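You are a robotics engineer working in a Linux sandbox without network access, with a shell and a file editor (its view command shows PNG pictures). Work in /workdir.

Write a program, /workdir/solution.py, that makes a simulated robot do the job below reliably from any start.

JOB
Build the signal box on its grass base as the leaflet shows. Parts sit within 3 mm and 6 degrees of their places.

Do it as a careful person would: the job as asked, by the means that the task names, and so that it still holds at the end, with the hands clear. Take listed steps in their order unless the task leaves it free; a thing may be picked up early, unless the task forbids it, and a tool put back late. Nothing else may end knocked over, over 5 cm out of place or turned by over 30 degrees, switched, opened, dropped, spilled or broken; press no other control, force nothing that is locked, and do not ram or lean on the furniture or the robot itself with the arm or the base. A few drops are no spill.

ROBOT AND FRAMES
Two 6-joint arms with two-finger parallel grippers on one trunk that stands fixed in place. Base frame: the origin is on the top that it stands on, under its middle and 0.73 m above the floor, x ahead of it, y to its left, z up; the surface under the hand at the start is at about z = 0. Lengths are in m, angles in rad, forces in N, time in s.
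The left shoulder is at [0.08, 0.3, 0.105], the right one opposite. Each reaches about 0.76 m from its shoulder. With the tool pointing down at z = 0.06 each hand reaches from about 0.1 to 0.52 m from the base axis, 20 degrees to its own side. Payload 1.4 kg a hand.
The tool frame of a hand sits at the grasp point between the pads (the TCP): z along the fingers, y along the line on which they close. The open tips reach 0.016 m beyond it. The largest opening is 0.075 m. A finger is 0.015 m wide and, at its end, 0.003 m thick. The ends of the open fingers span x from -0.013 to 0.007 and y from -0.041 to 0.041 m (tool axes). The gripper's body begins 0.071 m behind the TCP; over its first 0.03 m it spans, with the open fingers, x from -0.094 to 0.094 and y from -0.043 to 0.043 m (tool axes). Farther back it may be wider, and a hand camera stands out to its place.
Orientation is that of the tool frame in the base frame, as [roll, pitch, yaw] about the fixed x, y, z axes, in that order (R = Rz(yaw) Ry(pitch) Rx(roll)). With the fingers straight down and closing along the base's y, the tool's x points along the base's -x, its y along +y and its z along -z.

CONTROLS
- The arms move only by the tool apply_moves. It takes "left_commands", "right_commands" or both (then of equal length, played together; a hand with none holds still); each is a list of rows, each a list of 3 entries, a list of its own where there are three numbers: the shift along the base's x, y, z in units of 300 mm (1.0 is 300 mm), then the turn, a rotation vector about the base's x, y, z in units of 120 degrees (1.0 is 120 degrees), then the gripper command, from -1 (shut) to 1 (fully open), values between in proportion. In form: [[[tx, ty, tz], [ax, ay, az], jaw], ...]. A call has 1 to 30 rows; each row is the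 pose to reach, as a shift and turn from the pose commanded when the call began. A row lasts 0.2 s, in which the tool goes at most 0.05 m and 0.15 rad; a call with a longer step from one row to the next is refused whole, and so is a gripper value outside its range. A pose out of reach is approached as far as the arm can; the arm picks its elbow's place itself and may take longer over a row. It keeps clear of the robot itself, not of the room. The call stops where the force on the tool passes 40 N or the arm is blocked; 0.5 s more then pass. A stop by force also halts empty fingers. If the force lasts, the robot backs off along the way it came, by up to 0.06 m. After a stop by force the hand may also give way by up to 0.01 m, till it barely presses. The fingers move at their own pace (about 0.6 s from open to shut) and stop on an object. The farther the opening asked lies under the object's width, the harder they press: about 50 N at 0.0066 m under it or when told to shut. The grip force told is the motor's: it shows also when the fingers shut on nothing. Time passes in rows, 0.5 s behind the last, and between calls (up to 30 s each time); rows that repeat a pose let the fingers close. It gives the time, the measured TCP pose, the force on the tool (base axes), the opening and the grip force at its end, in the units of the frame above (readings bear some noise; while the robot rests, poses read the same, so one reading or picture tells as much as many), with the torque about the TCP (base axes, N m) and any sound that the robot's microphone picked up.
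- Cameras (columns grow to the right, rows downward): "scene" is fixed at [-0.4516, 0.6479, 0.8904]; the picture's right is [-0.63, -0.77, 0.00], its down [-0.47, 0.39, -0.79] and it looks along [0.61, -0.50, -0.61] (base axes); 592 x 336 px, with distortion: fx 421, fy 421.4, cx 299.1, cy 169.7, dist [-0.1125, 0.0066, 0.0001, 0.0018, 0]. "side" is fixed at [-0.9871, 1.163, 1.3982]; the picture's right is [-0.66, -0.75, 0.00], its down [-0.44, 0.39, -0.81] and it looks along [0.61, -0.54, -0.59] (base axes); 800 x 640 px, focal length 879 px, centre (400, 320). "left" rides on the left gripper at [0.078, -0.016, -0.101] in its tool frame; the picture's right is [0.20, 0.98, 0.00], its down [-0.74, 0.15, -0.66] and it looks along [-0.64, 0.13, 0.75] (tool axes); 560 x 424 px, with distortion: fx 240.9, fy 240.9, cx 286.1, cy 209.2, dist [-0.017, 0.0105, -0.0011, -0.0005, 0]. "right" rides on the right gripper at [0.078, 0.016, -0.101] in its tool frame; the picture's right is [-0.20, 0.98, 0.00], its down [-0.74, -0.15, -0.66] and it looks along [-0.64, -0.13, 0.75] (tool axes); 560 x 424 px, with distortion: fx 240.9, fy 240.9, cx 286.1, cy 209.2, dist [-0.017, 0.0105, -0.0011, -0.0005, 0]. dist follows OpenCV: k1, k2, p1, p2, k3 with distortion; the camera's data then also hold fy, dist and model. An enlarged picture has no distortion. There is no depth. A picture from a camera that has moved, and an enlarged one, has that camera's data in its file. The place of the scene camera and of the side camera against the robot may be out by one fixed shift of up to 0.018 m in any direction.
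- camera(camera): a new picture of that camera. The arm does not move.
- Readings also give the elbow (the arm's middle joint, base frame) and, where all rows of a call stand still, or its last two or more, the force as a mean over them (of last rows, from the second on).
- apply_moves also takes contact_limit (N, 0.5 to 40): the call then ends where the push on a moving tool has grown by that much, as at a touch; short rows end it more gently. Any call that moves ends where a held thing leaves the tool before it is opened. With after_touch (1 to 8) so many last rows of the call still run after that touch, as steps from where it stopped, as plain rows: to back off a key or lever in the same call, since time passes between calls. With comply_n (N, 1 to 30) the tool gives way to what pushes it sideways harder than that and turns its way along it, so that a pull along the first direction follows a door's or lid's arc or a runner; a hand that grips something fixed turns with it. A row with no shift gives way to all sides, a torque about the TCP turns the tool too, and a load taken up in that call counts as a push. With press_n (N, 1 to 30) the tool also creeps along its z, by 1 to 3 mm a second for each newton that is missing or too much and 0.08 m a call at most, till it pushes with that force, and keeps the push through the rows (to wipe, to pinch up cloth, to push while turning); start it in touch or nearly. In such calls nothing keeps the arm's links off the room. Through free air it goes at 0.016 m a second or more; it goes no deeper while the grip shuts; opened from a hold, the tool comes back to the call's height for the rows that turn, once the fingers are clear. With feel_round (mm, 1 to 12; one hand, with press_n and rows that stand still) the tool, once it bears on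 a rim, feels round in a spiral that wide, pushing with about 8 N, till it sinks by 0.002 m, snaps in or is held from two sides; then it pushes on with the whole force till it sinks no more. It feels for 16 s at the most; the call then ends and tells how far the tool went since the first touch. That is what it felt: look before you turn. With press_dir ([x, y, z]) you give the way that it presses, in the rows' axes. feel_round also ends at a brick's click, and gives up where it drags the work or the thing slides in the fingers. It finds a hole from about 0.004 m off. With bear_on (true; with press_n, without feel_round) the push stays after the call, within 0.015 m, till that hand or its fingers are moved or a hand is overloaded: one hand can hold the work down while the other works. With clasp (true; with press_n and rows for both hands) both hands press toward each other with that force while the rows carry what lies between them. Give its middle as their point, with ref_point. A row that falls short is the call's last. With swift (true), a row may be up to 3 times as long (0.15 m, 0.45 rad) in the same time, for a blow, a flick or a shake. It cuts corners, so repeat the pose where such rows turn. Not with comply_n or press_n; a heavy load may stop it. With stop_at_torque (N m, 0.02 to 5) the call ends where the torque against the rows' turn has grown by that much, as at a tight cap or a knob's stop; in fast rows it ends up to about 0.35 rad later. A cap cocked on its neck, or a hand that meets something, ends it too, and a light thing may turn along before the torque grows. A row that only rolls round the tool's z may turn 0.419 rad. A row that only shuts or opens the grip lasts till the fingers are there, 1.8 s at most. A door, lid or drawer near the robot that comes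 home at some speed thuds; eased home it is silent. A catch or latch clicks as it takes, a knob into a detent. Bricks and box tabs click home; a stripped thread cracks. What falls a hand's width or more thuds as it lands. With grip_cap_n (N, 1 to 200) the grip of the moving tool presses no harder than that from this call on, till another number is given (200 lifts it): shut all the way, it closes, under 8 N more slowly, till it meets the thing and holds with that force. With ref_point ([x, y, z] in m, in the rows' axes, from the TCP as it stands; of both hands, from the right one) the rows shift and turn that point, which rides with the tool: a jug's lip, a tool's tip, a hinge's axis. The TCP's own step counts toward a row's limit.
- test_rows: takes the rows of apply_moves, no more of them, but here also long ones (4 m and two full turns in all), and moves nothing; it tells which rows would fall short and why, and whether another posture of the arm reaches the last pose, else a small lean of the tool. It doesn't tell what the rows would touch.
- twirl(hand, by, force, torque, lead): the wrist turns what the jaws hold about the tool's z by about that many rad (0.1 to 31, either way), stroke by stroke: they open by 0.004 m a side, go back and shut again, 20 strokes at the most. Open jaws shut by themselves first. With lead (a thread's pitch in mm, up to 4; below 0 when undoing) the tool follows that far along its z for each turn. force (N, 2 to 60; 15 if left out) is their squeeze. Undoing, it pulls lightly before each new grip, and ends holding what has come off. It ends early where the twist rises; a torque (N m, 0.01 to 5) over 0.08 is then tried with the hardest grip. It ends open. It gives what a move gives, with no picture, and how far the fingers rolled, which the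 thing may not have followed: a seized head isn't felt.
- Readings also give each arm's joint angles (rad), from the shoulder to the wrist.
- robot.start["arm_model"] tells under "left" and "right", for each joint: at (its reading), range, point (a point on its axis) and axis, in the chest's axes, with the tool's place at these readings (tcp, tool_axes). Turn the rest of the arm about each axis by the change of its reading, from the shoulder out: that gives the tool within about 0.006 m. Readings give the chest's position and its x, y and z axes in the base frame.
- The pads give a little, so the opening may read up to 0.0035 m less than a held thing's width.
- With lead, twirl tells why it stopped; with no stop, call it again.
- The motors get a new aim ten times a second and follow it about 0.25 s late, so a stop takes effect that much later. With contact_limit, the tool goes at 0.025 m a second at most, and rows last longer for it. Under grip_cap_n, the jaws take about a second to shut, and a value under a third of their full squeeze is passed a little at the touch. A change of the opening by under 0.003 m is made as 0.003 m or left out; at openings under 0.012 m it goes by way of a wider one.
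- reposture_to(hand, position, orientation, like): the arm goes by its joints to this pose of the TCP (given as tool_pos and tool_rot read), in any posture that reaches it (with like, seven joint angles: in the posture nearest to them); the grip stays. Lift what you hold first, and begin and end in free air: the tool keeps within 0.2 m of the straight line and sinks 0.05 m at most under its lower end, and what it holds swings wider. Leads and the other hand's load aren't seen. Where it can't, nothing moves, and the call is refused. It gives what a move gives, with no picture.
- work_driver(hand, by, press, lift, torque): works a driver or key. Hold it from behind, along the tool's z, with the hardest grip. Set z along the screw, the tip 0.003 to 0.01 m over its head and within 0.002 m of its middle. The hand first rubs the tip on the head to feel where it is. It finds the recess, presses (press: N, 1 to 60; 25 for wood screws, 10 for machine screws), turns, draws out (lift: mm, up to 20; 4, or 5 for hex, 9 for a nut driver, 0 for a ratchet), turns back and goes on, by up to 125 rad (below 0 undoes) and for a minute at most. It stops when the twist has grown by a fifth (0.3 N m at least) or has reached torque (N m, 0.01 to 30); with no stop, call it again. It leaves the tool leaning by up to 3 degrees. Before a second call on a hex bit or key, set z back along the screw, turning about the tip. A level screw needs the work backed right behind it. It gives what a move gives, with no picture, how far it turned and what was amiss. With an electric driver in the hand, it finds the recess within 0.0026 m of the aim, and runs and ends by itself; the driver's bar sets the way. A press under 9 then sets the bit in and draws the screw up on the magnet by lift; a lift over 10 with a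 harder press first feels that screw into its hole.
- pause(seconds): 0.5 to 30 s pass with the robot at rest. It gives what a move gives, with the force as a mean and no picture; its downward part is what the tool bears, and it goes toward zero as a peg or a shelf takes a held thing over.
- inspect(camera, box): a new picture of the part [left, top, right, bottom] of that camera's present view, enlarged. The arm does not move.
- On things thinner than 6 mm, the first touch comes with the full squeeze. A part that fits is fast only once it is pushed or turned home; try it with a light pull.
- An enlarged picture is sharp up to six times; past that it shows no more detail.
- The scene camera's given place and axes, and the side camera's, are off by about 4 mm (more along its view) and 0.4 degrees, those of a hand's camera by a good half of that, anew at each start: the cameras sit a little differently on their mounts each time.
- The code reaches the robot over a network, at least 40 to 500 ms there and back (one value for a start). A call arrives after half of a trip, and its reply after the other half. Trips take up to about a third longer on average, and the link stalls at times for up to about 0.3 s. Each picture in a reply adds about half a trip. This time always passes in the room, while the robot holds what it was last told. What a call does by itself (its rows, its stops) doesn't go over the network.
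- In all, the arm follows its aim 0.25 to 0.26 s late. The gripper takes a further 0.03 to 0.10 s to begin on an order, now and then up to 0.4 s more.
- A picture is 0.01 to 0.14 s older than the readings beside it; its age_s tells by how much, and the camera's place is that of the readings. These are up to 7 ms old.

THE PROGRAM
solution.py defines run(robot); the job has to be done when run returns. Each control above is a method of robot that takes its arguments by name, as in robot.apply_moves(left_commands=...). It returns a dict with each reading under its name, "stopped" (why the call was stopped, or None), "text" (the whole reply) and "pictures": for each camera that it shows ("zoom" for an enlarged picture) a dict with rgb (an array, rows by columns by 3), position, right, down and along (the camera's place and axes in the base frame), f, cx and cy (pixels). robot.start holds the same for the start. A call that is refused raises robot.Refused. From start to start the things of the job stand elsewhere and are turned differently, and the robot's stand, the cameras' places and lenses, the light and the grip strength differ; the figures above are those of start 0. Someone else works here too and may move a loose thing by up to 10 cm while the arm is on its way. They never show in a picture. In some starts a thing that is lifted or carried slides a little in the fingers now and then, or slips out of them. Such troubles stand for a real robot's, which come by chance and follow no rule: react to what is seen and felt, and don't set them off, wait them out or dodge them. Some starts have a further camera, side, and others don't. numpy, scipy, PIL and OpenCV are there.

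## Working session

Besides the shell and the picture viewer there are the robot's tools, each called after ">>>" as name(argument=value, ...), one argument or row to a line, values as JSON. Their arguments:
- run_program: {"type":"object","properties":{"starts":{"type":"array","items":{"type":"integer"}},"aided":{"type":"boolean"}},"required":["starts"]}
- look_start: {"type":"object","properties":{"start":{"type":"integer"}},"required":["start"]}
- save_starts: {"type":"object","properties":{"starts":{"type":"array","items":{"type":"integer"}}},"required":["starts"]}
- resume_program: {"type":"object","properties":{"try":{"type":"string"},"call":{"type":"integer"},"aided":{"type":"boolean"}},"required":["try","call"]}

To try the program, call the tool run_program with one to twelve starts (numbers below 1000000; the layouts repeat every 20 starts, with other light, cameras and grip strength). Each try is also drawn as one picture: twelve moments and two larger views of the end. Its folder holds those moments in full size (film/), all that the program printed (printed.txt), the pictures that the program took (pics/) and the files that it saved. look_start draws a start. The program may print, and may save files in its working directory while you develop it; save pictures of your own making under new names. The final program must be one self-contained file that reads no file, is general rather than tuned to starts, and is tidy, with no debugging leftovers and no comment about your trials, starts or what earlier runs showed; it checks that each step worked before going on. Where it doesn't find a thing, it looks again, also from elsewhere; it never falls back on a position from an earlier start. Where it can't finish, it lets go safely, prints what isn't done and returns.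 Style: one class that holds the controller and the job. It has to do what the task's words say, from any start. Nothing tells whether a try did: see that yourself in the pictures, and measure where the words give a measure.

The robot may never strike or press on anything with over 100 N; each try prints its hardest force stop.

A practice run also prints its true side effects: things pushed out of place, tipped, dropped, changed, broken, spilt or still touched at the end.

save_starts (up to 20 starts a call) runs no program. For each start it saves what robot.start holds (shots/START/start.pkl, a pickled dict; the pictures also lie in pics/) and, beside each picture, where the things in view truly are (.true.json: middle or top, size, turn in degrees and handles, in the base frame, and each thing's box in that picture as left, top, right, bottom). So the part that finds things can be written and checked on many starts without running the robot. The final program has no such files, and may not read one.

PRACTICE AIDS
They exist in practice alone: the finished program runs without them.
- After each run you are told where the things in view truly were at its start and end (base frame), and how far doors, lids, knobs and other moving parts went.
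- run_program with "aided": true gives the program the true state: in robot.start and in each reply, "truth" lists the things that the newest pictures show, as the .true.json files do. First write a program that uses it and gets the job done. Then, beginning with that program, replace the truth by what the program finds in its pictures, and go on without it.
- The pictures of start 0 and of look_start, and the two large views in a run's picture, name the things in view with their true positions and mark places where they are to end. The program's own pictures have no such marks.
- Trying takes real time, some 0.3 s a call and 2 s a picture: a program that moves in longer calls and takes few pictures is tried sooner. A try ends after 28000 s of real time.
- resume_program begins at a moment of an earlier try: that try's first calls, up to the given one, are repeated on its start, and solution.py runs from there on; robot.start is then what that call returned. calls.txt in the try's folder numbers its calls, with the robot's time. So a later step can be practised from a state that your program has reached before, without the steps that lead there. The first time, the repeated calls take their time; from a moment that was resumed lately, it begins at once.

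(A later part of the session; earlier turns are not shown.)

```bash
cd /workdir && ls && wc -l src/* dev/*.py dev/*.sh && cat src/a_math.py src/b_col.py src/b_geo.py
```

```text
__pycache__
dev
lst.py
lst.txt
pics
runs
shots
solution.py
src
start0
    77 src/a_math.py
    39 src/b_col.py
   133 src/b_geo.py
   105 src/c_parts.py
   269 src/d_vis.py
   121 src/e_arm.py
   613 src/f_job.py
    48 dev/base0.py
    24 dev/cal1.py
    42 dev/camfit.py
    26 dev/col1.py
    18 dev/col2.py
    50 dev/devtail.py
    38 dev/dv.py
    19 dev/e1.py
    16 dev/e2.py
    37 dev/e3.py
    13 dev/e4.py
    24 dev/e5.py
    20 dev/e6.py
    21 dev/fake.py
    39 dev/feas.py
    97 dev/geo.py
    39 dev/gmm.py
    46 dev/kin.py
    37 dev/lib.py
    13 dev/mont.py
     2 dev/opts.py
    54 dev/parts.py
    20 dev/pf2.py
    21 dev/pf3.py
    47 dev/pf4.py
    27 dev/pfit.py
    14 dev/rec.py
    56 dev/rect.py
    43 dev/shp.py
    20 dev/t1.py
    12 dev/t10.py
    12 dev/t11.py
     7 dev/t12.py
     8 dev/t13.py
     5 dev/t14.py
    11 dev/t15.py
    24 dev/t16.py
     6 dev/t17.py
    20 dev/t18.py
    23 dev/t19.py
     8 dev/t2.py
    22 dev/t3.py
     8 dev/t4.py
    10 dev/t5.py
     6 dev/t6.py
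     9 dev/t7.py
     8 dev/t8.py
    12 dev/t9.py
    66 dev/tail.py
    23 dev/tail1.py
     5 dev/upd.py
     3 dev/mk.sh
     2 dev/mkdev.sh
  2638 total
from functools import lru_cache
from types import SimpleNamespace

import cv2
import numpy as np
from scipy.linalg import block_diag
from scipy.spatial import ConvexHull
from scipy.spatial.transform import Rotation

MM, DEG = 0.001, np.pi / 180
HANDS = ("left", "right")
DOWN = np.diag([-1.0, 1.0, -1.0, 1.0])


# ---------------------------------------------------------------- poses

def pose(shift=(0, 0, 0), turn=(0, 0, 0)):
    """Homogeneous transforms from shifts and rotation vectors; both may be batches."""
    shift, turn = np.broadcast_arrays(np.asarray(shift, float), np.asarray(turn, float))
    T = np.zeros(shift.shape[:-1] + (4, 4))
    T[..., :3, :3] = Rotation.from_rotvec(turn.reshape(-1, 3).copy()).as_matrix().reshape(T.shape[:-2] + (3, 3))
    T[..., :3, 3], T[..., 3, 3] = shift, 1
    return T


def at(x=0, y=0, z=0, yaw=0):
    """A level pose from millimetres and degrees."""
    return pose(np.array([x, y, z]) * MM, (0, 0, yaw * DEG))


def nudge(twist):
    return pose(twist[..., :3], twist[..., 3:])


def twist_of(T):
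    return np.r_[T[:3, 3], Rotation.from_matrix(T[:3, :3]).as_rotvec()]


def inv(T):
    return np.linalg.inv(T)


def carry(T, points):
    return points @ np.swapaxes(T[..., :3, :3], -1, -2) + T[..., None, :3, 3]


def raised(T, height):
    return pose(np.multiply.outer(height, (0, 0, 1))) @ T


def adjoint(T):
    A = np.zeros((6, 6))
    A[:3, :3] = A[3:, 3:] = T[:3, :3]
    A[:3, 3:] = np.cross(T[:3, 3], T[:3, :3], axisb=0, axisc=0)
    return A


def spread(mm, deg):
    """Covariance of a pose from its deviations along and about the three axes."""
    return np.diag(np.r_[np.ones(3) * mm * MM, np.ones(3) * deg * DEG] ** 2)


def about(T, covariance):
    """A covariance given in the frame T, seen from the frame that T is given in."""
    return adjoint(T) @ covariance @ adjoint(T).T


def frame(position, x, y, z):
    u, _, v = np.linalg.svd(np.c_[x, y, z])
    T = pose(position)
    T[:3, :3] = u @ v
    return T


def norm(vectors):
    return np.linalg.norm(vectors, axis=-1)


# ---------------------------------------------------------------- paints

# A colour is (log red/green, log green/blue, mean log level). Each row is one cluster of a paint: its share,
# its middle, how the first two drift with the level and the second with the first, and the three deviations.
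COLOURS = (
    ("wood", 0.20, (0.17, 0.37, 4.60), (-0.16, -0.31, 1.25), (0.131, 0.124, 0.57)),
    ("wood", 0.80, (0.20, 0.37, 4.94), (-0.12, -0.12, 0.76), (0.048, 0.050, 0.26)),
    ("board", 0.06, (0.29, 0.49, 4.33), (-0.16, -0.29, 1.74), (0.084, 0.083, 0.50)),
    ("board", 0.94, (0.15, 0.35, 5.15), (-0.14, -0.18, 0.80), (0.050, 0.053, 0.23)),
    ("grass", 1.00, (-0.21, 0.77, 4.51), (0.07, -0.10, -0.03), (0.049, 0.056, 0.29)),
    ("green", 0.29, (-0.43, 0.83, 2.98), (0.11, 0.17, -0.25), (0.207, 0.118, 0.27)),
    ("green", 0.71, (-0.33, 0.74, 3.77), (0.41, -0.34, 0.04), (0.273, 0.099, 0.49)),
    ("brick", 0.18, (0.86, 0.30, 2.81), (0.80, 0.44, 0.17), (0.239, 0.096, 0.36)),
    ("brick", 0.36, (1.00, 0.60, 3.70), (-0.21, -0.12, 0.16), (0.101, 0.098, 0.35)),
    ("brick", 0.46, (0.53, 0.43, 4.10), (-0.23, -0.13, 0.38), (0.117, 0.087, 0.49)),
    ("red", 0.15, (1.75, 0.31, 3.41), (-0.68, 0.16, 0.05), (0.296, 0.152, 0.37)),
    ("red", 0.85, (0.83, 0.45, 4.57), (-0.28, -0.13, 0.27), (0.072, 0.045, 0.27)),
    ("stone", 0.12, (0.08, 0.19, 4.53), (0.00, -0.04, 0.47), (0.042, 0.048, 0.33)),
    ("stone", 0.88, (0.03, 0.10, 5.17), (-0.01, -0.05, 0.29), (0.036, 0.038, 0.22)),
    ("cream", 0.38, (0.18, 0.39, 4.65), (-0.02, -0.09, 1.34), (0.078, 0.082, 0.32)),
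    ("cream", 0.62, (0.05, 0.15, 5.30), (-0.12, -0.30, 1.19), (0.043, 0.064, 0.25)),
    ("slate", 0.05, (0.16, 0.21, 3.03), (-0.17, -0.10, 1.08), (0.108, 0.109, 0.31)),
    ("slate", 0.95, (-0.04, -0.05, 4.40), (0.00, -0.01, 0.58), (0.041, 0.045, 0.31)),
    ("black", 0.55, (0.26, 0.37, 3.16), (-0.04, 0.19, 0.85), (0.076, 0.112, 0.45)),
    ("black", 0.45, (0.04, 0.09, 3.78), (0.03, 0.06, 1.34), (0.082, 0.088, 0.43)),
    ("earth", 1.00, (0.48, 0.50, 3.03), (0.02, 0.42, 0.43), (0.087, 0.104, 0.37)),
    ("desk", 0.40, (0.72, 0.73, 3.23), (-0.27, 0.35, -0.49), (0.067, 0.119, 0.29)),
    ("desk", 0.60, (0.37, 0.26, 4.53), (-0.07, -0.07, 0.71), (0.055, 0.046, 0.21)),
    ("barrel", 0.32, (0.67, 0.71, 3.24), (-0.13, 0.51, 0.28), (0.074, 0.126, 0.34)),
    ("barrel", 0.68, (0.35, 0.38, 4.59), (-0.15, -0.27, 1.43), (0.067, 0.066, 0.29)),
    ("clay", 1.00, (0.57, 0.75, 4.40), (-0.27, -0.24, 0.72), (0.082, 0.082, 0.50)),
    ("yellow", 1.00, (0.34, 1.80, 4.21), (-0.18, -0.65, 1.99), (0.060, 0.421, 0.36)),
    ("blue", 1.00, (-0.42, -0.61, 3.80), (0.25, 0.30, 0.65), (0.206, 0.084, 0.48)),
    ("robot", 1.00, (0.19, 0.34, 4.18), (-0.04, -0.01, 1.22), (0.082, 0.084, 0.82)),
)
PAINT = {name: i for i, name in enumerate(dict.fromkeys(row[0] for row in COLOURS))}
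GRID_START, GRID_STEP, GRID_SIZE = np.float32([-1.2, -1.2, 2.1]), np.float32([0.03, 0.04, 0.09]), (98, 82, 40)


# ---------------------------------------------------------------- shapes, as unions of convex pieces (mm)

def piece(points, paint, top=None, smooth=False):
    points = np.array(points, float) * MM
    hull = ConvexHull(points)
    first = (hull.equations[:, :3] @ hull.equations[:, :3].T > 1 - 1e-7).argmax(1)
    kept, face = np.unique(first, return_inverse=True)
    edges = [(*sorted(np.delete(corners, k)), face[i], face[j]) for i, corners in enumerate(hull.simplices)
             for k, j in enumerate(hull.neighbors[i]) if j > i and face[i] != face[j]]
    planes = hull.equations[kept]
    paints = np.where(planes[:, 2] > 0.5, PAINT[top or paint], PAINT[paint])
    return SimpleNamespace(points=points, planes=planes, paints=paints, edges=sorted(edges), smooth=smooth,
                           facets=hull.simplices, face=face)


def box(xs, ys, zs, paint, top=None):
    return piece([(x, y, z) for x in xs for y in ys for z in zs], paint, top)


def lathe(profile, paint, sides=20):
    angles = np.arange(sides) * 2 * np.pi / sides
    return piece([(r * np.cos(a), r * np.sin(a), z) for r, z in profile for a in angles], paint, smooth=True)


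def kerb(x, y, half_x, half_y, width, zs, paint):
    return [side for s in (1, -1) for side in (
        box((x - half_x - width, x + half_x + width), (y + s * half_y, y + s * (half_y + width)), zs, paint),
        box((x + s * half_x, x + s * (half_x + width)), (y - half_y, y + half_y), zs, paint))]


def ring(x, y, radii, zs, paint):
    angles = np.linspace(0, 2 * np.pi, 17)
    return [piece([(x + r * np.cos(a), y + r * np.sin(a), z) for r in radii for z in zs for a in angles[i:i + 2]], paint)
            for i in range(16)]


def body(pieces, spacing=4 * MM):
    """Pieces joined for ray casting and distances, with probe points along their edges."""
    most = max(len(p.planes) for p in pieces)
    planes = np.array([np.pad(p.planes, ((0, most - len(p.planes)), (0, 0)), "edge") for p in pieces])
    paints = np.array([np.pad(p.paints, (0, most - len(p.paints)), "edge") for p in pieces])
    bounds = np.array([(p.points.min(0), p.points.max(0)) for p in pieces])
    corners = np.array([[(x, y, z) for x in b[:, 0] for y in b[:, 1] for z in b[:, 2]] for b in bounds])
    low, high = bounds[:, 0].min(0), bounds[:, 1].max(0)
    box_corners = np.array([(x, y, z) for x in (low[0], high[0]) for y in (low[1], high[1]) for z in (low[2], high[2])])
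    probes = np.concatenate([np.linspace(*p.points[[a, b]], 2 + int(norm(p.points[a] - p.points[b]) / spacing))
                             for p in pieces for a, b, _, _ in p.edges])
    return SimpleNamespace(planes=planes, paints=paints, corners=corners, box=box_corners, probes=np.unique(probes.round(5), axis=0),
                           middle=(low + high) / 2, half=(high - low) / 2)


def distance(shape, points):
    """Distance of points from a shape, below zero inside it."""
    planes = shape.planes.astype("f4").transpose(1, 0, 2)
    heights = planes.reshape(-1, 4) @ np.c_[points, np.ones(len(points))].astype("f4").T
    return heights.reshape(planes.shape[:2] + (len(points),)).max(0).min(0)


def nearness(shape, points):
    """Like distance, for points in any layout; far from the shape, its bounding box stands in for it."""
    distances = (np.abs(points - shape.middle) - shape.half).max(-1)
    near = distances < 0.05
    distances[near] = np.maximum(distances[near], distance(shape, points[near]))
    return distances


def gap(moving, poses, fixed, T):
    """The clearance between a shape at several poses and a fixed one."""
    relative = inv(T) @ poses
    gaps = (np.abs(carry(relative, moving.middle[None])[:, 0] - fixed.middle) - fixed.half
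            - np.abs(relative[:, :3, :3]) @ moving.half).max(1)
    near = gaps < 0.04
    if near.any():
        gaps[near] = np.minimum(nearness(fixed, carry(relative[near], moving.probes)).min(1),
                                nearness(moving, carry(inv(relative[near]), fixed.probes)).min(1))
    return gaps


def model(pieces):
    """A body with sample points on its open edges and faces."""
    shape = body(pieces)
    step = np.clip(norm(shape.half) / 50, 1 * MM, 4 * MM)
    rng = np.random.default_rng(0)
    edges, facets = [], []
    for p in pieces:
        for a, b, f, g in p.edges:
            along, sides = p.points[b] - p.points[a], p.planes[[f, g], :3]
            count = round(norm(along) / step)
            edges += [(p.points[a] + along * (i + 0.5) / count, along / norm(along), sides,
                       p.smooth and sides[0] @ sides[1] > 0.8) for i in range(count)]
        facets += [(p.points[corners], p.planes[f, :3], p.paints[f]) for corners, f in zip(p.facets, p.face)]
    points, directions, sides, smooth = map(np.array, zip(*edges))
    bare = distance(shape, points + 0.05 * MM * sides.sum(1)) > 0.01 * MM
    shape.edge = SimpleNamespace(points=points[bare], directions=directions[bare], sides=sides[bare],
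                                 smooth=smooth[bare], step=step, phase=np.cumsum(bare)[bare] * 0.618034 % 1)
    corners, normals, paints = map(np.array, zip(*facets))
    areas = norm(np.cross(corners[:, 1] - corners[:, 0], corners[:, 2] - corners[:, 0])) / 2
    picks = rng.choice(len(areas), 3000, p=areas / areas.sum())
    points = np.einsum("ij,ijk->ik", rng.dirichlet((1, 1, 1), len(picks)), corners[picks])
    bare = distance(shape, points + 0.05 * MM * normals[picks]) > 0.01 * MM
    shape.skin = SimpleNamespace(points=points[bare], normals=normals[picks][bare], paints=paints[picks][bare],
                                 area=areas.sum() / len(picks))
    return shape


def cast(scene, rays):
    """What rays (x/z, y/z) meet in a scene of (shape, pose in the camera): depth, index, paint and normal."""
    depth, index = np.full(len(rays), np.inf), np.full(len(rays), -1)
    paint, normal = np.full(len(rays), PAINT["wood"]), np.zeros((len(rays), 3))
    directions = np.c_[rays, np.ones(len(rays))]
    for k, (shape, T) in enumerate(scene):
        corners = carry(T, shape.corners)
        if corners[..., 2].max() < 5 * MM:
            continue
        flat = corners[..., :2] / np.maximum(corners[..., 2:], 2 * MM)
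        low, high = flat.min(1), flat.max(1)
        near = np.flatnonzero(((rays > low.min(0)) & (rays < high.max(0))).all(1))
        u, v = rays[near, :1], rays[near, 1:]
        ray, part = np.nonzero((u > low[:, 0]) & (u < high[:, 0]) & (v > low[:, 1]) & (v < high[:, 1]))
        if not len(ray):
            continue
        ray, normals = near[ray], shape.planes[..., :3] @ T[:3, :3].T
        slope = np.einsum("ipk,ik->ip", normals[part], directions[ray]) + 1e-12
        reach = (normals @ T[:3, 3] - shape.planes[..., 3])[part] / slope
        entries = np.where(slope < 0, reach, 0)
        entry, face = entries.max(1), entries.argmax(1)
        hits = np.flatnonzero((entry > 3 * MM) & (entry < depth[ray]) & (entry < np.where(slope > 0, reach, np.inf).min(1)))
        hits = hits[np.argsort(-entry[hits])]
        ray, part, face = ray[hits], part[hits], face[hits]
        depth[ray], index[ray], paint[ray], normal[ray] = entry[hits], k, shape.paints[part, face], normals[part, face]
    return depth, index, paint, normal
```

```bash
cd /workdir && cat src/c_parts.py src/e_arm.py
```

```text
# ---------------------------------------------------------------- the kit (mm; origin under the middle of each part)

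def both(half):
    return -half, half


def corner_boxes(xs, ys, zs, paint, top=None):
    return [box(a * np.array(xs), b * np.array(ys), zs, paint, top) for a in (1, -1) for b in (1, -1)]


def pinch(middle, axis, width, cost=0.0):
    """Two faces that the pads can take, around a point of the part."""
    return SimpleNamespace(middle=np.array(middle) * MM, axis=np.array(axis, float), width=width * MM, cost=cost)


def pinches_round(heights, width, count):
    return [pinch((0, 0, z), (np.cos(a), np.sin(a), 0), width) for z in heights for a in np.arange(count) * np.pi / count]


def part(pieces, solid=None, pinches=(), place=None, entry=0, turns=1, lies=(), on="base"):
    """A part's looks and, where simpler, its solid; its place on the part that bears it and the height above
    that at which it enters; in how many turns about its upright it is the same; and the sides that it can fall on."""
    thing = model(pieces)
    thing.solid, thing.pinches, thing.place, thing.entry = body(solid or pieces), pinches, place, entry * MM
    thing.turns = pose(turn=np.outer(np.arange(turns), (0, 0, 2 * np.pi / turns)))
    thing.round, thing.on = turns > 4, on
    thing.rests = pose(turn=np.array([(0, 0, 0), *lies]) * DEG)
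    return thing


def wall(half, place, openings=()):
    slab = [box(both(half), both(2.5), (0, 54), "brick", "red")]
    trim = [decal for x, w, z0, z1, paint in openings for decal in (
        box((x - w, x + w), both(2.6), (z0, z1), "cream"),
        box((x - w + 1.5, x + w - 1.5), both(2.7), (z0 + 1.5 * (z0 > 0), z1 - 3.4), paint))]
    faces = [pinch((x, 0, z), (0, 1, 0), 5, abs(x) / 20) for x in (-12, 0, 12) for z in (36, 44)]
    return part(slab + trim, slab, faces, place, entry=54, turns=2, lies=[(90, 0, 0)])


def make_kit():
    X, Y = (1, 0, 0), (0, 1, 0)
    sides = [(90, 0, 0), (-90, 0, 0)]
    kit = {}

    slab = [box(both(102), both(66), (0, 16.2), "earth", "grass")]
    posts = [p for xs, ys, z in (((52.5, 62.4), (28.4, 38.3), 70), ((48.5, 52.5), (24.4, 28.4), 69.2),
                                 ((58.4, 62.4), (24.4, 28.4), 69.2), ((48.5, 52.5), (34.3, 38.3), 69.2))
             for p in corner_boxes(xs, ys, (16, z), "brick", "red")]
    kit["base"] = part(slab + posts + [box(both(62.4), both(38.3), (15, 16.3), "stone")]
                       + kerb(79.7, -9, 11.7, 43.8, 4, (16, 19.8), "stone") + ring(-82.6, -22.2, (10.8, 13.7), (16, 21), "stone"),
                       slab + corner_boxes((48.5, 62.4), (24.4, 38.3), (16, 70), "brick")
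                       + [box((64, 95.5), (-57, 39), (16, 20), "stone"), box((-96, -69), (-36, -8.5), (16, 21), "stone")])

    barrel = [lathe([(9.7, 0), (9.7, 26)], "barrel")]
    kit["butt"] = part(barrel + [lathe([(9.9, z), (9.9, z + 2)], "black") for z in (5, 19)], barrel,
                       pinches_round((13, 17), 19.4, 12), at(-82.6, -22.2, 16), entry=5, turns=24, lies=sides[:1])

    parapet = [piece([(x, y, z) for x in (6, 11) for y, z in ((-43, 0), (43, 0), (43, 78), (15, 78), (-43, 21))], "brick", "stone")]
    steps = [box((-11, 6), (-43 + 6.4 * i, -43 + 6.4 * (i + 1) if i < 9 else 43), (0, 6.2 * (i + 1)), "brick", "stone") for i in range(10)]
    flight = [piece([(x, y, z) for x in (-11, 6) for y, z in ((-43, 0), (43, 0), (43, 62), (14.6, 62), (-43, 6.2))], "brick")]
    kit["stairs"] = part(parapet + steps, parapet + flight,
                         [pinch((0, y, z), X, 22) for y, z in ((8, 38), (16, 46), (24, 46))] + [pinch((8.5, y, 70), X, 5, 1) for y in (20, 28)],
                         at(79.7, -9, 16), entry=5, lies=[(0, 90, 0), (0, -90, 0), (-90, 0, 0)])

    kit["short wall"] = wall(27.5, at(55.45, 0, 16, 90))
    kit["long wall"] = wall(51.5, at(0, 31.35, 16))
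    kit["door wall"] = wall(27.5, at(-55.45, 0, 16, 90), [(0, 10.6, 0, 41.4, "green")])
    kit["window wall"] = wall(51.5, at(0, -31.35, 16), [(x, 8.6, 16.3, 41.3, "black") for x in (-28, 0, 28)])

    deck = [box(both(47), both(23), (0, 5), "board"), box(both(62), both(38), (5, 8.8), "board"),
            box(both(56), both(33), (8.8, 12.8), "board"), box((-19, 11), (8, 22), (12.8, 33), "desk")]
    kit["floor"] = part(deck + kerb(-8, -17, 28.4, 7.4, 3.2, (12.8, 15.8), "slate") + ring(36, 14.1, (8.6, 11.6), (12.8, 16.5), "slate"),
                        deck + [box((-40, 24), (-28, -6), (12, 16), "slate"), box((24.5, 47.5), (2.5, 25.5), (12, 17), "slate")],
                        [pinch((-4, 15, 26), Y, 14), pinch((-4, 15, 26), X, 30, 0.5)], at(0, 0, 65), entry=5)

    kit["stove"] = part([lathe([(7.5, 0), (7.5, 18.2), (5.6, 21.8)], "black"), lathe([(2.4, 21.8), (2.4, 33)], "black", 12)], None,
                        pinches_round((12,), 15, 12), at(36, 14.1, 12.8), entry=4, turns=24, lies=sides[:1], on="floor")

    frame_ = [box(both(28), both(7), (0, 11), "black")]
    levers = [box((8 * i - 25.5, 8 * i - 22.5), both(1.5), (11, 23.7), paint)
              for i, paint in enumerate(("yellow", "red", "blue", "cream", "blue", "red", "yellow"))]
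    kit["levers"] = part(frame_ + levers, frame_ + [box(both(25.5), both(1.5), (11, 30), "black")],
                         [pinch((0, 0, 9), Y, 14)], at(-8, -17, 12.8), entry=4, turns=2, lies=sides[:1], on="floor")

    bars = [box((x - 1, x + 1), (s * 36.2, s * 37.8), (15, 39), "green") for x in np.arange(-2, 3) * 19.4 for s in (1, -1)]
    kit["cabin"] = part(kerb(0, 0, 58, 34, 4, (0, 15), "cream") + kerb(0, 0, 58, 34, 4, (39, 44), "cream") + bars
                        + corner_boxes((57.9, 62.2), (33.9, 38.2), (0, 44.1), "green") + corner_boxes((60.2, 61.8), (10, 12), (15, 39), "green")
                        + [box((61, 62.3), (13, 33.4), (2, 39), "green")], kerb(0, 0, 58, 34, 4, (0, 44), "cream"),
                        [pinch((x, s * 36, 38), Y, 4, abs(x) / 20) for s in (1, -1) for x in (-15, 0, 15)]
                        + [pinch((s * 60, 0, 38), X, 4, 1.5) for s in (1, -1)], at(0, 0, 8.8), entry=4, lies=sides, on="floor")

    hip = piece([(x, y, z) for a, b, z in ((68, 44, 7.2), (46, 10.2, 26.1)) for x in both(a) for y in both(b)], "slate")
    kit["roof"] = part([box(both(57), both(33), (0, 4), "cream"), box(both(68), both(44), (4, 7.2), "cream"), hip,
                        box(both(18), both(7), (26, 38.2), "cream")] + kerb(36, 0, 7.5, 7.5, 3.2, (25, 31), "slate"), None,
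                       [pinch((0, 0, 33), Y, 14)], at(0, 0, 40), entry=4, on="cabin")

    kit["chimney"] = part([box(both(7), both(7), (0, 28.5), "brick", "red"), lathe([(4.4, 28.5), (3.8, 38)], "clay", 12)], None,
                          pinches_round((15, 21), 14, 2), at(36, 0, 26), entry=6, turns=4, lies=sides[:1], on="roof")
    return kit


def make_board():
    return part([box(both(155), both(125), (0, 8), "board"), box((148, 155), both(125), (8, 26), "wood", "board")])



# ---------------------------------------------------------------- the arms

SHOULDER = {"left": pose((0.06, 0.3, 0.1052)), "right": pose((0.06, -0.3, 0.1052))}
UPPER_ARM, FOREARM, WRIST, TCP = 0.264, 0.2522, 0.074, np.array([0.044, 0, 0.1663])
LINKS = np.array([(0, 0, 0), (0.02, 0, 0), (0, 0, UPPER_ARM), (0, 0, FOREARM), (0, 0, WRIST), (0, 0, 0)])
AXES = np.array([(0, 0, 1), (0, 1, 0), (0, 1, 0), (0, 1, 0), (-1, 0, 0), (0, 0, 1)])
LIMITS = np.array([(-2.0, -1.536, 0.2, -1.296, -1.536, -2.059), (2.0, 2.059, 2.814, 1.776, 1.536, 2.059)])
WIDEST = 0.075
EYE = {"left": "left eye", "right": "right eye"}
OTHER = {"left": "right", "right": "left"}

# Deviations of an arm's errors: its stand's pose, and for each joint its offset, its sag and its play.
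PLAY = np.array([0.06, 0.06, 0.06, 0.15, 0.15, 0.15]) * DEG
ARM_DEVIATIONS = np.r_[np.array([8, 4, 2.5]) * MM, np.array([0.3, 0.3, 0.3, 0.6, 0.7, 0.8, 2.5, 2, 2]) * DEG, [0.03] * 6, PLAY]
USUAL_ERRORS = np.r_[np.zeros(12), 0, 0.03, 0.03, 0.055, 0.05, 0, np.zeros(6)]

# Balls that cover an arm: the link that carries each, its middle there and its radius (mm).
BALLS = np.array([(0, 0, 0, -70, 60), (0, 10, 0, 0, 62),
                  *[(1, 0, 0, z, 45) for z in (60, 110, 160, 210)], (2, -20, 0, 0, 68),
                  *[(2, -40, 0, z, 45) for z in (50, 100, 150, 200)], (3, 0, 0, 0, 48), (3, -45, 0, 70, 45), (4, 0, 0, 0, 42),
                  (6, -44, 0, -120, 45), (6, -65, 0, -85, 60), (6, -15, 0, -85, 60), (6, 78, 0, -115, 42), (6, -15, 0, -25, 50)])
MAST = np.array([(-0.2 * z, 0, z, 0.05) for z in np.arange(0, 0.7, 0.05)])
FEET = body([box((0, 110), (y - 105, y + 105), (0, 6), "robot") for y in both(300)])

# A finger's corners: tool x, tool z and its thickness there (mm).
FINGER = ((-9, 16, 2.5), (6.5, 16, 2.5), (8, -12, 7), (-33, -12, 5), (8, -35, 14.5), (-56, -38, 10), (8, -76, 31), (-94, -60, 16), (-94, -76, 31))


def links(q):
    """The frames of the six links and of the tool, from the shoulder."""
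    steps = pose(LINKS, AXES * q[..., None])
    frames = [steps[..., 0, :, :]]
    for i in range(1, 6):
        frames.append(frames[-1] @ steps[..., i, :, :])
    return np.stack(frames + [frames[-1] @ pose(TCP)], -3)


def joints_for(T):
    """The joint angles that bring the tool to poses given from the shoulder."""
    x, z = T[..., :3, 0], T[..., :3, 2]
    wrist = T[..., :3, 3] - T[..., :3, :3] @ TCP
    swing = np.arctan2(wrist[..., 1], wrist[..., 0])
    c, s = np.cos(swing), np.sin(swing)
    pitch = np.arctan2(z[..., 0] * c + z[..., 1] * s, z[..., 2]) % (2 * np.pi)
    out = norm(wrist[..., :2]) - LINKS[1, 0] - WRIST * np.sin(pitch)
    up = wrist[..., 2] - WRIST * np.cos(pitch)
    elbow = np.arccos(np.clip((out ** 2 + up ** 2 - UPPER_ARM ** 2 - FOREARM ** 2) / (2 * UPPER_ARM * FOREARM), -1, 1))
    lift = np.arctan2(out, up) - np.arctan2(FOREARM * np.sin(elbow), UPPER_ARM + FOREARM * np.cos(elbow))
    level = np.stack([np.cos(pitch) * c, np.cos(pitch) * s, -np.sin(pitch)], -1)
    return np.stack([swing, lift, elbow, pitch - lift - elbow, np.arcsin(np.clip(z[..., 1] * c - z[..., 0] * s, -1, 1)),
                     np.arctan2((np.cross(level, x) * z).sum(-1), (level * x).sum(-1))], -1)


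def leeway(q):
    return np.minimum(q - LIMITS[0], LIMITS[1] - q).min(-1)


def bend(q, errors):
    """How far the joints truly are from their readings: offset, sag under the gripper's weight, and play."""
    pitches = np.cumsum(q[..., 1:4], -1)
    gripper = WRIST + 0.046 * np.cos(q[..., 4])
    reach = np.sin(pitches) * np.stack(np.broadcast_arrays(UPPER_ARM, FOREARM, gripper), -1)
    levers = np.zeros_like(q)
    levers[..., 1:4] = np.cumsum(reach[..., ::-1], -1)[..., ::-1]
    levers[..., 4] = 0.046 * np.sin(q[..., 4]) * np.cos(pitches[..., 2])
    return errors[..., 6:12] + errors[..., 12:18] * levers + errors[..., 18:24]


def true_links(hand, q, errors):
    return (SHOULDER[hand] @ nudge(errors[..., :6]))[..., None, :, :] @ links(q + bend(q, errors))


def balls(frames):
    """Middles and radii of the balls that cover an arm."""
    carriers = frames[..., BALLS[:, 0], :3, :]
    middles = np.einsum("...bij,bj->...bi", carriers[..., :3], BALLS[:, 1:4] * MM) + carriers[..., 3]
    return np.concatenate([middles, np.broadcast_to(BALLS[:, 4:] * MM, middles.shape[:-1] + (1,))], -1)


def ball_gap(a, b):
    return (norm(a[..., :, None, :3] - b[..., None, :, :3]) - a[..., :, None, 3] - b[..., None, :, 3]).min((-1, -2))


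@lru_cache(None)
def gripper(hand, opening):
    """The shape of a hand at an opening given in whole millimetres."""
    half, side = opening / 2, -16 if hand == "left" else 16
    fingers = [piece([(x, s * (half + y), z) for x, z, thickness in FINGER for y in (0, thickness)], "robot") for s in (1, -1)]
    camera = piece([(x, side + y, z) for y in both(22) for x, z in ((64, -110), (92, -84), (116, -110), (86, -140), (0, -112), (0, -140))], "robot")
    return body(fingers + [box((-97, 12), both(max(half + 35, 58)), (-117, -60), "robot"), camera,
                           box((-78, -10), both(34), (-205, -117), "robot")], spacing=1)


def coverage(cameras, points):
    """How well hand cameras show points in the part of the picture that the fingers leave free, and from which side."""
    x, y, z = np.moveaxis(carry(inv(cameras), points), -1, 0)
    sights = cameras[..., None, :3, 3] - points
    ranges = norm(sights)
    shown = (np.abs(x) < 1.05 * z) & (y > -0.8 * z) & (y < -0.1 * z)
    return shown * np.clip(0.33 / ranges, 0, 1) ** 2 * np.clip(1.5 * sights[..., 2] / ranges, 0, 1), sights / ranges[..., None]


def grasps_of(thing):
    """All tool poses at which the fingers can take a part, in its frame, with their widths and costs."""
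    pitches, depths = (a.ravel() for a in np.meshgrid(np.arange(0, 360, 7.5) * DEG, (4, 8, 13)))
    leans = pose(turn=np.outer(pitches, (0, 1, 0))) @ pose(np.c_[0 * depths + 1.2, 0 * depths, depths - 16] * MM)
    found = []
    for pinch_ in thing.pinches:
        for y in (pinch_.axis, -pinch_.axis):
            z = np.array([0, 0, -1] if abs(y[2]) < 0.5 else [1, 0, 0])
            tools = frame(pinch_.middle, np.cross(y, z), y, z) @ leans
            free = gap(gripper("left", round(pinch_.width / MM) + 8), tools, thing.solid, np.eye(4)) > MM
            found.append((tools[free], np.full(free.sum(), pinch_.width), pinch_.cost + (13 - depths[free]) / 10))
    return [np.concatenate(column) for column in zip(*found)]


def apart(thing, A, B):
    """How far a thing's corners lie apart at two poses, at the most."""
    return norm(carry(A, thing.box) - carry(B, thing.box)).max(-1)
```

```bash
cd /workdir && cat src/d_vis.py
```

```text
# ---------------------------------------------------------------- pictures

FRONT, SIDE = 0.52, 0.62      # how far ahead and to each side things are looked for


def paint_table():
    """For each cell of the colour grid, how strongly it speaks for each paint (clipped log odds)."""
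    cells = np.stack(np.indices(GRID_SIZE), -1).reshape(-1, 3).astype("f4") * GRID_STEP + GRID_START
    density = np.zeros((len(cells), len(PAINT)), "f4")
    for paint, share, (red, green, light), (red_slope, green_slope, coupling), deviations in COLOURS:
        d_light = cells[:, 2] - light
        d_red = cells[:, 0] - red - red_slope * d_light
        d_green = cells[:, 1] - green - green_slope * d_light - coupling * d_red
        square = ((np.c_[d_red, d_green, d_light] / deviations) ** 2).sum(1)
        density[:, PAINT[paint]] += share * (1 + square / 8) ** -5.5 / np.prod(deviations)
    usual = 0.3 * density[:, PAINT["wood"]] + 0.7 * density.mean(1) + 0.02
    return np.log(np.minimum(0.08 + density / usual[:, None], 5))


def prepare(picture):
    """A picture without distortion, with its pixels sorted into the colour grid."""
    rgb, f = picture["rgb"], picture["f"]
    centre = np.array([picture["cx"], picture["cy"]]) - 0.5
    if picture.get("dist") is not None:
        lens, ideal = (np.array([[f, 0, centre[0]], [0, fy, centre[1]], [0, 0, 1]]) for fy in (picture.get("fy", f), f))
        maps = cv2.initUndistortRectifyMap(lens, np.array(picture["dist"], float), None, ideal, rgb.shape[1::-1], cv2.CV_32FC1)
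        rgb = cv2.remap(rgb, *maps, cv2.INTER_CUBIC, borderMode=cv2.BORDER_REPLICATE)
    image = cv2.GaussianBlur(rgb.astype("f4"), (0, 0), 0.6)
    r, g, b = np.log(image + 8).transpose(2, 0, 1)
    cell = np.rint((np.dstack([r - g, g - b, (r + g + b) / 3]) - GRID_START) / GRID_STEP).astype(int)
    return SimpleNamespace(image=image, f=f, centre=centre, size=np.array(rgb.shape[1::-1]),
                           cells=np.ravel_multi_index(tuple(cell.transpose(2, 0, 1)), GRID_SIZE, "clip").astype("i4"),
                           told=frame(picture["position"], picture["right"], picture["down"], picture["along"]))


def pixels(view, points):
    return points[..., :2] / np.maximum(points[..., 2:], MM) * view.f + view.centre


def within(view, px, border=0):
    return (px[..., 0] > border) & (px[..., 1] > border) & (px[..., 0] < view.size[0] - 1 - border) & (px[..., 1] < view.size[1] - 1 - border)


def pixel_index(view, px):
    column, row = (np.clip(px[..., i] + 0.5, 0, view.size[i] - 1).astype("i4") for i in (0, 1))
    return row * view.size[0] + column


def odds(view, px, paints):
    return view.table.ravel()[view.cells.ravel()[pixel_index(view, px)] * len(PAINT) + paints]


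def flow(view, T, points):
    """How the pixels of a thing's points move with its twist: one 2 x 6 matrix a point."""
    seen = carry(T, points)
    depth = np.maximum(seen[:, 2], 10 * MM)[:, None, None]
    shift = (T[:2, :3] - seen[:, :2, None] / depth * T[2, :3]) * view.f / depth
    return np.concatenate([shift, np.cross(points[:, None], shift)], 2)


def outline(view, scene, taps, most):
    """Visible edge points of the scene's first thing, with the paints due at pixel offsets across each edge."""
    shape, T = scene[0]
    edge = shape.edge
    seen, turned = carry(T, edge.points), edge.directions @ T[:3, :3].T
    facing = np.einsum("ijk,ik->ij", edge.sides @ T[:3, :3].T, seen) < 0
    depth, px = np.maximum(seen[:, 2:], MM), pixels(view, seen)
    along = turned[:, :2] - seen[:, :2] / depth * turned[:, 2:]
    length = norm(along) * edge.step * view.f / depth[:, 0]
    shown = np.where(edge.smooth, facing[:, 0] != facing[:, 1], facing.any(1)) & (seen[:, 2] > 0.02) & within(view, px, 5)
    shown &= ~view.arms[pixel_index(view, px)]
    i = np.flatnonzero(shown & (norm(along) > 0.15) & (edge.phase < length / max(2.5, length[shown].sum() / most)))
    i = i[cast(scene, (px[i] - view.centre) / view.f)[0] > seen[i, 2] - 0.4 * MM]
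    along = along[i] / norm(along[i])[:, None]
    across = np.c_[-along[:, 1], along[:, 0]]
    offsets = np.r_[-np.array(taps[::-1]), taps]
    spots = px[i, None] + across[:, None] * offsets[:, None]
    depth, index, paint, normal = (a.reshape((len(i), len(offsets)) + a.shape[1:])
                                   for a in cast(scene, (spots.reshape(-1, 2) - view.centre) / view.f))
    a, b = len(taps) - 1, len(taps)
    contrast = paint[:, a] != paint[:, b]
    broken = ((normal[:, a] * normal[:, b]).sum(1) < 0.8) | (np.abs(np.minimum(depth[:, a], 9) - np.minimum(depth[:, b], 9)) > 3 * MM)
    good = (contrast | broken) & ((index[:, a] == 0) | (index[:, b] == 0)) & (paint != PAINT["robot"]).all(1)
    return SimpleNamespace(points=edge.points[i][good], px=px[i][good], along=along[good], across=across[good],
                           spots=spots[good], paints=paint[good], contrast=contrast[good])


def coarse_step(view, scene, offset, prior, reach, rng):
    """The twist that lays the thing's paints best on the picture, by a random search that narrows."""
    edge = outline(view, scene, [1.3, max(3, reach / 5), max(5, reach / 2)], 350)
    if len(edge.px) < 8:
        return np.zeros(6)
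    J = flow(view, scene[0][1], edge.points)
    stiffness = inv(prior)
    scatter = np.linalg.cholesky(inv(stiffness + np.einsum("iak,ial->kl", J, J) / len(J) / (reach / 2) ** 2))
    taps = rng.permutation(edge.paints.size)[:420]
    spots, paints = edge.spots.reshape(-1, 2)[taps].astype("f4"), edge.paints.ravel()[taps].astype("i4")
    J = J[taps // 6].reshape(-1, 6).astype("f4")
    best = np.zeros((1, 6))
    for scale, count in ((1, 700), (0.4, 250), (0.2, 250), (0.1, 200)):
        twists = np.r_[best, best[rng.integers(len(best), size=count)] + scale * rng.normal(size=(count, 6)) @ scatter.T]
        moved = spots + (twists.astype("f4") @ J.T).reshape(len(twists), -1, 2)
        score = 150 * odds(view, moved, paints).mean(1) - 0.5 * (((twists + offset) @ stiffness) * (twists + offset)).sum(1)
        best = twists[np.argsort(-score)[:8]]
    return best[0]


def fine_step(view, scene, offset, prior, reach):
    """One robust least-squares step onto the picture's edges, with its information and the share that fits."""
    edge = outline(view, scene, [1.3, 3], 1100)
    if len(edge.px) < 8:
        return None
    steps = np.arange(-reach - 1.5, reach + 1.6, 0.5)
    lines = edge.px[:, None] + edge.across[:, None] * steps[:, None]
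    profile = sum(cv2.remap(view.image, (lines + edge.along[:, None] * s).astype("f4"), None, cv2.INTER_LINEAR,
                            borderMode=cv2.BORDER_REPLICATE) for s in (-1.5, 0, 1.5)) / 3
    slope, steps = norm(profile[:, 4:] - profile[:, :-4]), steps[3:-3]
    before, peak, after = slope[:, :-2], slope[:, 1:-1], slope[:, 2:]
    spots = edge.spots[:, None] + (edge.across[:, None] * steps[:, None])[:, :, None]
    due, swapped = (odds(view, spots, paints[:, None]).mean(2) for paints in (edge.paints, edge.paints[:, ::-1]))
    merit = (peak >= np.maximum(before, after)) * peak / (peak + 30) / (1 + np.exp(-2 * due)) / (1 + np.exp(2 * (swapped - due)))
    pick = np.arange(len(merit)), (merit * np.exp(-(steps / reach) ** 2)).argmax(1)
    bend = np.minimum(before[pick] - 2 * peak[pick] + after[pick], -1e-6)
    miss = steps[pick[1]] + np.clip(0.25 * (before[pick] - after[pick]) / bend, -0.25, 0.25)
    J = np.einsum("ia,iak->ik", edge.across, flow(view, scene[0][1], edge.points))
    stiffness, twist = inv(prior), np.zeros(6)
    for width in np.geomspace(reach, max(1, reach / 3), 6):
        weight = merit[pick] / (1 + ((miss - J @ twist) / width) ** 2) ** 2
        information, pull = J.T @ (weight[:, None] * J), J.T @ (weight * miss)
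        twist = np.linalg.solve(information + stiffness, pull - stiffness @ offset)
    fits = (np.abs(miss - J @ twist) < 1.3) & (merit[pick] > 0.15)
    return SimpleNamespace(twist=twist, information=information, pull=pull - information @ twist, edge=edge, fits=fits,
                           miss=miss - J @ twist, merit=merit[pick], count=int(edge.contrast.sum()),
                           quality=(fits & edge.contrast).sum() / (edge.contrast.sum() + 4))


def align(view, scene, prior, rng):
    """Fits the scene's first thing to the picture, starting at its pose there, which has the given covariance."""
    shape, start = scene[0]
    J = flow(view, start, shape.box)
    reach = min(2.5 * np.sqrt(np.median(np.einsum("iak,kl,ial->i", J, prior, J))), 200)
    T, fit = start, None
    while reach > 4:
        T = T @ nudge(coarse_step(view, [(shape, T)] + scene[1:], twist_of(inv(start) @ T), prior, reach, rng))
        reach /= 2.5
    for reach in (4, 3, 2):
        fit = fine_step(view, [(shape, T)] + scene[1:], twist_of(inv(start) @ T), prior, reach)
        if fit is None:
            return None
        T = fit.pose = T @ nudge(fit.twist)
    return fit



def mask_of(view, test):
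    """The pixels whose rays pass a test, a little enlarged."""
    grid = np.stack(np.meshgrid(*(np.arange(1, size, 3) for size in view.size)), -1)
    hit = test((grid.reshape(-1, 2) - view.centre) / view.f).reshape(grid.shape[:2]).astype("f4")
    return cv2.resize(hit, view.size.tolist()).ravel() > 0.1


def covered(view, scene):
    return mask_of(view, lambda rays: cast(scene, rays)[1] >= 0)


def blocked(middles, radii, rays):
    """Which rays meet one of some balls in front of the camera."""
    along = np.c_[rays, np.ones(len(rays))] @ middles.T / np.sqrt(1 + (rays ** 2).sum(1, keepdims=True))
    return ((along > 0) & ((middles ** 2).sum(1) - along ** 2 < radii ** 2)).any(1)


def behind_balls(view, middles, radii):
    return mask_of(view, lambda rays: blocked(middles, radii, rays))


def off_table(view):
    def test(rays):
        rays = np.c_[rays, np.ones(len(rays))] @ view.camera[:3, :3].T
        x, y, _ = (view.camera[:3, 3] + rays * (view.camera[2, 3] / np.maximum(-rays[:, 2:], 1e-3))).T
        return (x > FRONT + 0.02) | (x < 0) | (np.abs(y) > SIDE)
    return mask_of(view, test)


def support(view, px, paints):
    """Which pixels are free, and how much more they speak for these paints than for the bare table or board."""
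    index = pixel_index(view, px)
    cells, table = view.cells.ravel()[index] * len(PAINT), view.table.ravel()
    bare = np.maximum(np.maximum(table[cells + PAINT["wood"]], table[cells + PAINT["board"]]), -1)
    return view.free[index] & within(view, px), np.maximum(table[cells + paints] - bare, -0.8)


def level_poses(spots):
    """Poses from rows of x, y, z and yaw."""
    return pose(spots[..., :3], spots[..., 3:] * (0, 0, 1))


def guesses(thing, rest, views, rng):
    """Poses at which a thing that rests on a given side agrees best with the views' colours, the best first."""
    normals, paints = thing.skin.normals @ rest[:3, :3].T, thing.skin.paints
    weights = ((normals[:, 2] > -0.5) & (paints != PAINT["board"])) / np.sqrt(np.bincount(paints)[paints])
    used = rng.choice(len(paints), 120, p=weights / weights.sum())
    rest = pose(-np.r_[carry(rest, thing.skin.points[used]).mean(0)[:2], carry(rest, thing.solid.probes)[:, 2].min()]) @ rest
    points, normals, paints = carry(rest, thing.skin.points[used]).astype("f4"), normals[used].astype("f4"), paints[used]

    def score(spots):
        total, poses = 0, level_poses(spots)
        for view in views:
            T = (inv(view.camera) @ poses).astype("f4")
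            seen = carry(T, points)
            facing = -np.einsum("nik,nik->ni", normals @ T[:, :3, :3].transpose(0, 2, 1), seen)
            free, votes = support(view, pixels(view, seen), paints)
            weights = free * np.maximum(facing, 0) / np.einsum("nik,nik->ni", seen, seen)
            total += weights.sum(1) * np.log1p((weights * votes).sum(1) / (weights.sum(1) + 1e-6))
        return total - 1e6 * np.maximum(carry(poses @ rest, thing.box)[..., 0].max(1) - FRONT, 0)

    seeds = []
    for view in views:
        px, sample = rng.uniform(0, view.size, (40000, 2)), rng.integers(len(used), size=40000)
        hot = np.multiply(*support(view, px, paints[sample])) > 1.5
        rays = np.c_[(px[hot] - view.centre) / view.f, np.ones(hot.sum())] @ view.camera[:3, :3].T
        level, yaw = rng.choice((0, 8 * MM), hot.sum()), rng.uniform(-np.pi, np.pi, hot.sum())
        local = carry(level_poses(np.c_[0 * yaw, 0 * yaw, level, yaw]), points[sample[hot], None])[:, 0]
        hits = view.camera[:3, 3] + rays * ((local[:, 2] - view.camera[2, 3]) / np.minimum(rays[:, 2], -1e-3))[:, None]
        seeds.append(np.c_[(hits - local)[:, :2], level, yaw])
    seeds = rng.permutation(np.concatenate(seeds))
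    seeds = seeds[(seeds[:, 0] > 0) & (seeds[:, 0] < FRONT) & (np.abs(seeds[:, 1]) < SIDE)][:2500]
    if not len(seeds):
        return []
    size = norm(thing.half)
    spots = seeds[distinct(level_poses(seeds) @ rest, score(seeds), thing, 0.6 * size)]
    for step in np.geomspace(0.25 * size + 2 * MM, MM, 7):
        steps = rng.normal(size=(len(spots), 24, 4)) * (step, step, min(step, 3 * MM), 1.5 * step / size)
        steps[:, :4] = np.outer(np.arange(4), (0, 0, 0, np.pi / 2))
        steps[:, 4:10, :2] = np.c_[np.cos(spots[:, 3]), np.sin(spots[:, 3])][:, None] * rng.normal(size=(len(spots), 6, 1)) * size / 2
        tried = np.clip(spots[:, None] + steps, (0, -SIDE, 0, -99), (FRONT, SIDE, 0.018, 99))
        scores = score(tried.reshape(-1, 4)).reshape(len(spots), -1)
        spots = tried[np.arange(len(spots)), scores.argmax(1)]
    poses = level_poses(spots) @ rest
    return list(poses[distinct(poses, scores.max(1), thing, 0.3 * size)])


def board_round(middle, views, rng):
    """The pose of the pale board round a point, from the contrast along its near and side edges, and that contrast."""
    run = np.linspace(-1, 1, 20)[:, None]
    rim = np.concatenate([(-155, 0, 8) + run * (0, 120, 0)] + [(-10, y, 8) + run * (140, 0, 0) for y in both(125)]) * MM
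    inward = np.repeat([(1, 0, 0), (0, 1, 0), (0, -1, 0)], len(run), 0)
    spots = np.array([[*middle[:2], 0, 0]])
    for step, count in zip(np.geomspace(0.05, 0.002, 7), (3000, 600, 400, 300, 300, 200, 200)):
        spots = spots[rng.integers(len(spots), size=count)] + rng.normal(size=(count, 4)) * (step, step, 0, 3 * step)
        total, shown = 0, 0
        for view in views:
            px = pixels(view, carry(inv(view.camera) @ level_poses(spots), rim + np.array([1, -1])[:, None, None, None] * inward * (step / 3 + MM)))
            index = pixel_index(view, px)
            light, free = np.log(view.image[..., 2].ravel()[index] + 8), (view.free[index] & within(view, px)).all(0)
            total, shown = total + (np.clip(light[0] - light[1], -0.3, 0.3) * free).sum(1), shown + free.sum(1)
        best = np.argsort(-total)[:10]
        spots = spots[best]
    return level_poses(spots[0]), total[best[0]] / (shown[best[0]] + 20)


def distinct(poses, scores, thing, apart):
    """The indices of the best poses, leaving out each that lies near a better one."""
    corners, left, kept = carry(poses, thing.box), np.argsort(-scores), []
    while len(left) and len(kept) < 20:
        kept.append(left[0])
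        alike = carry(poses[left[0]] @ thing.turns, thing.box)
        left = left[norm(corners[left, None] - alike).mean(2).min(1) > apart]
    return kept
```

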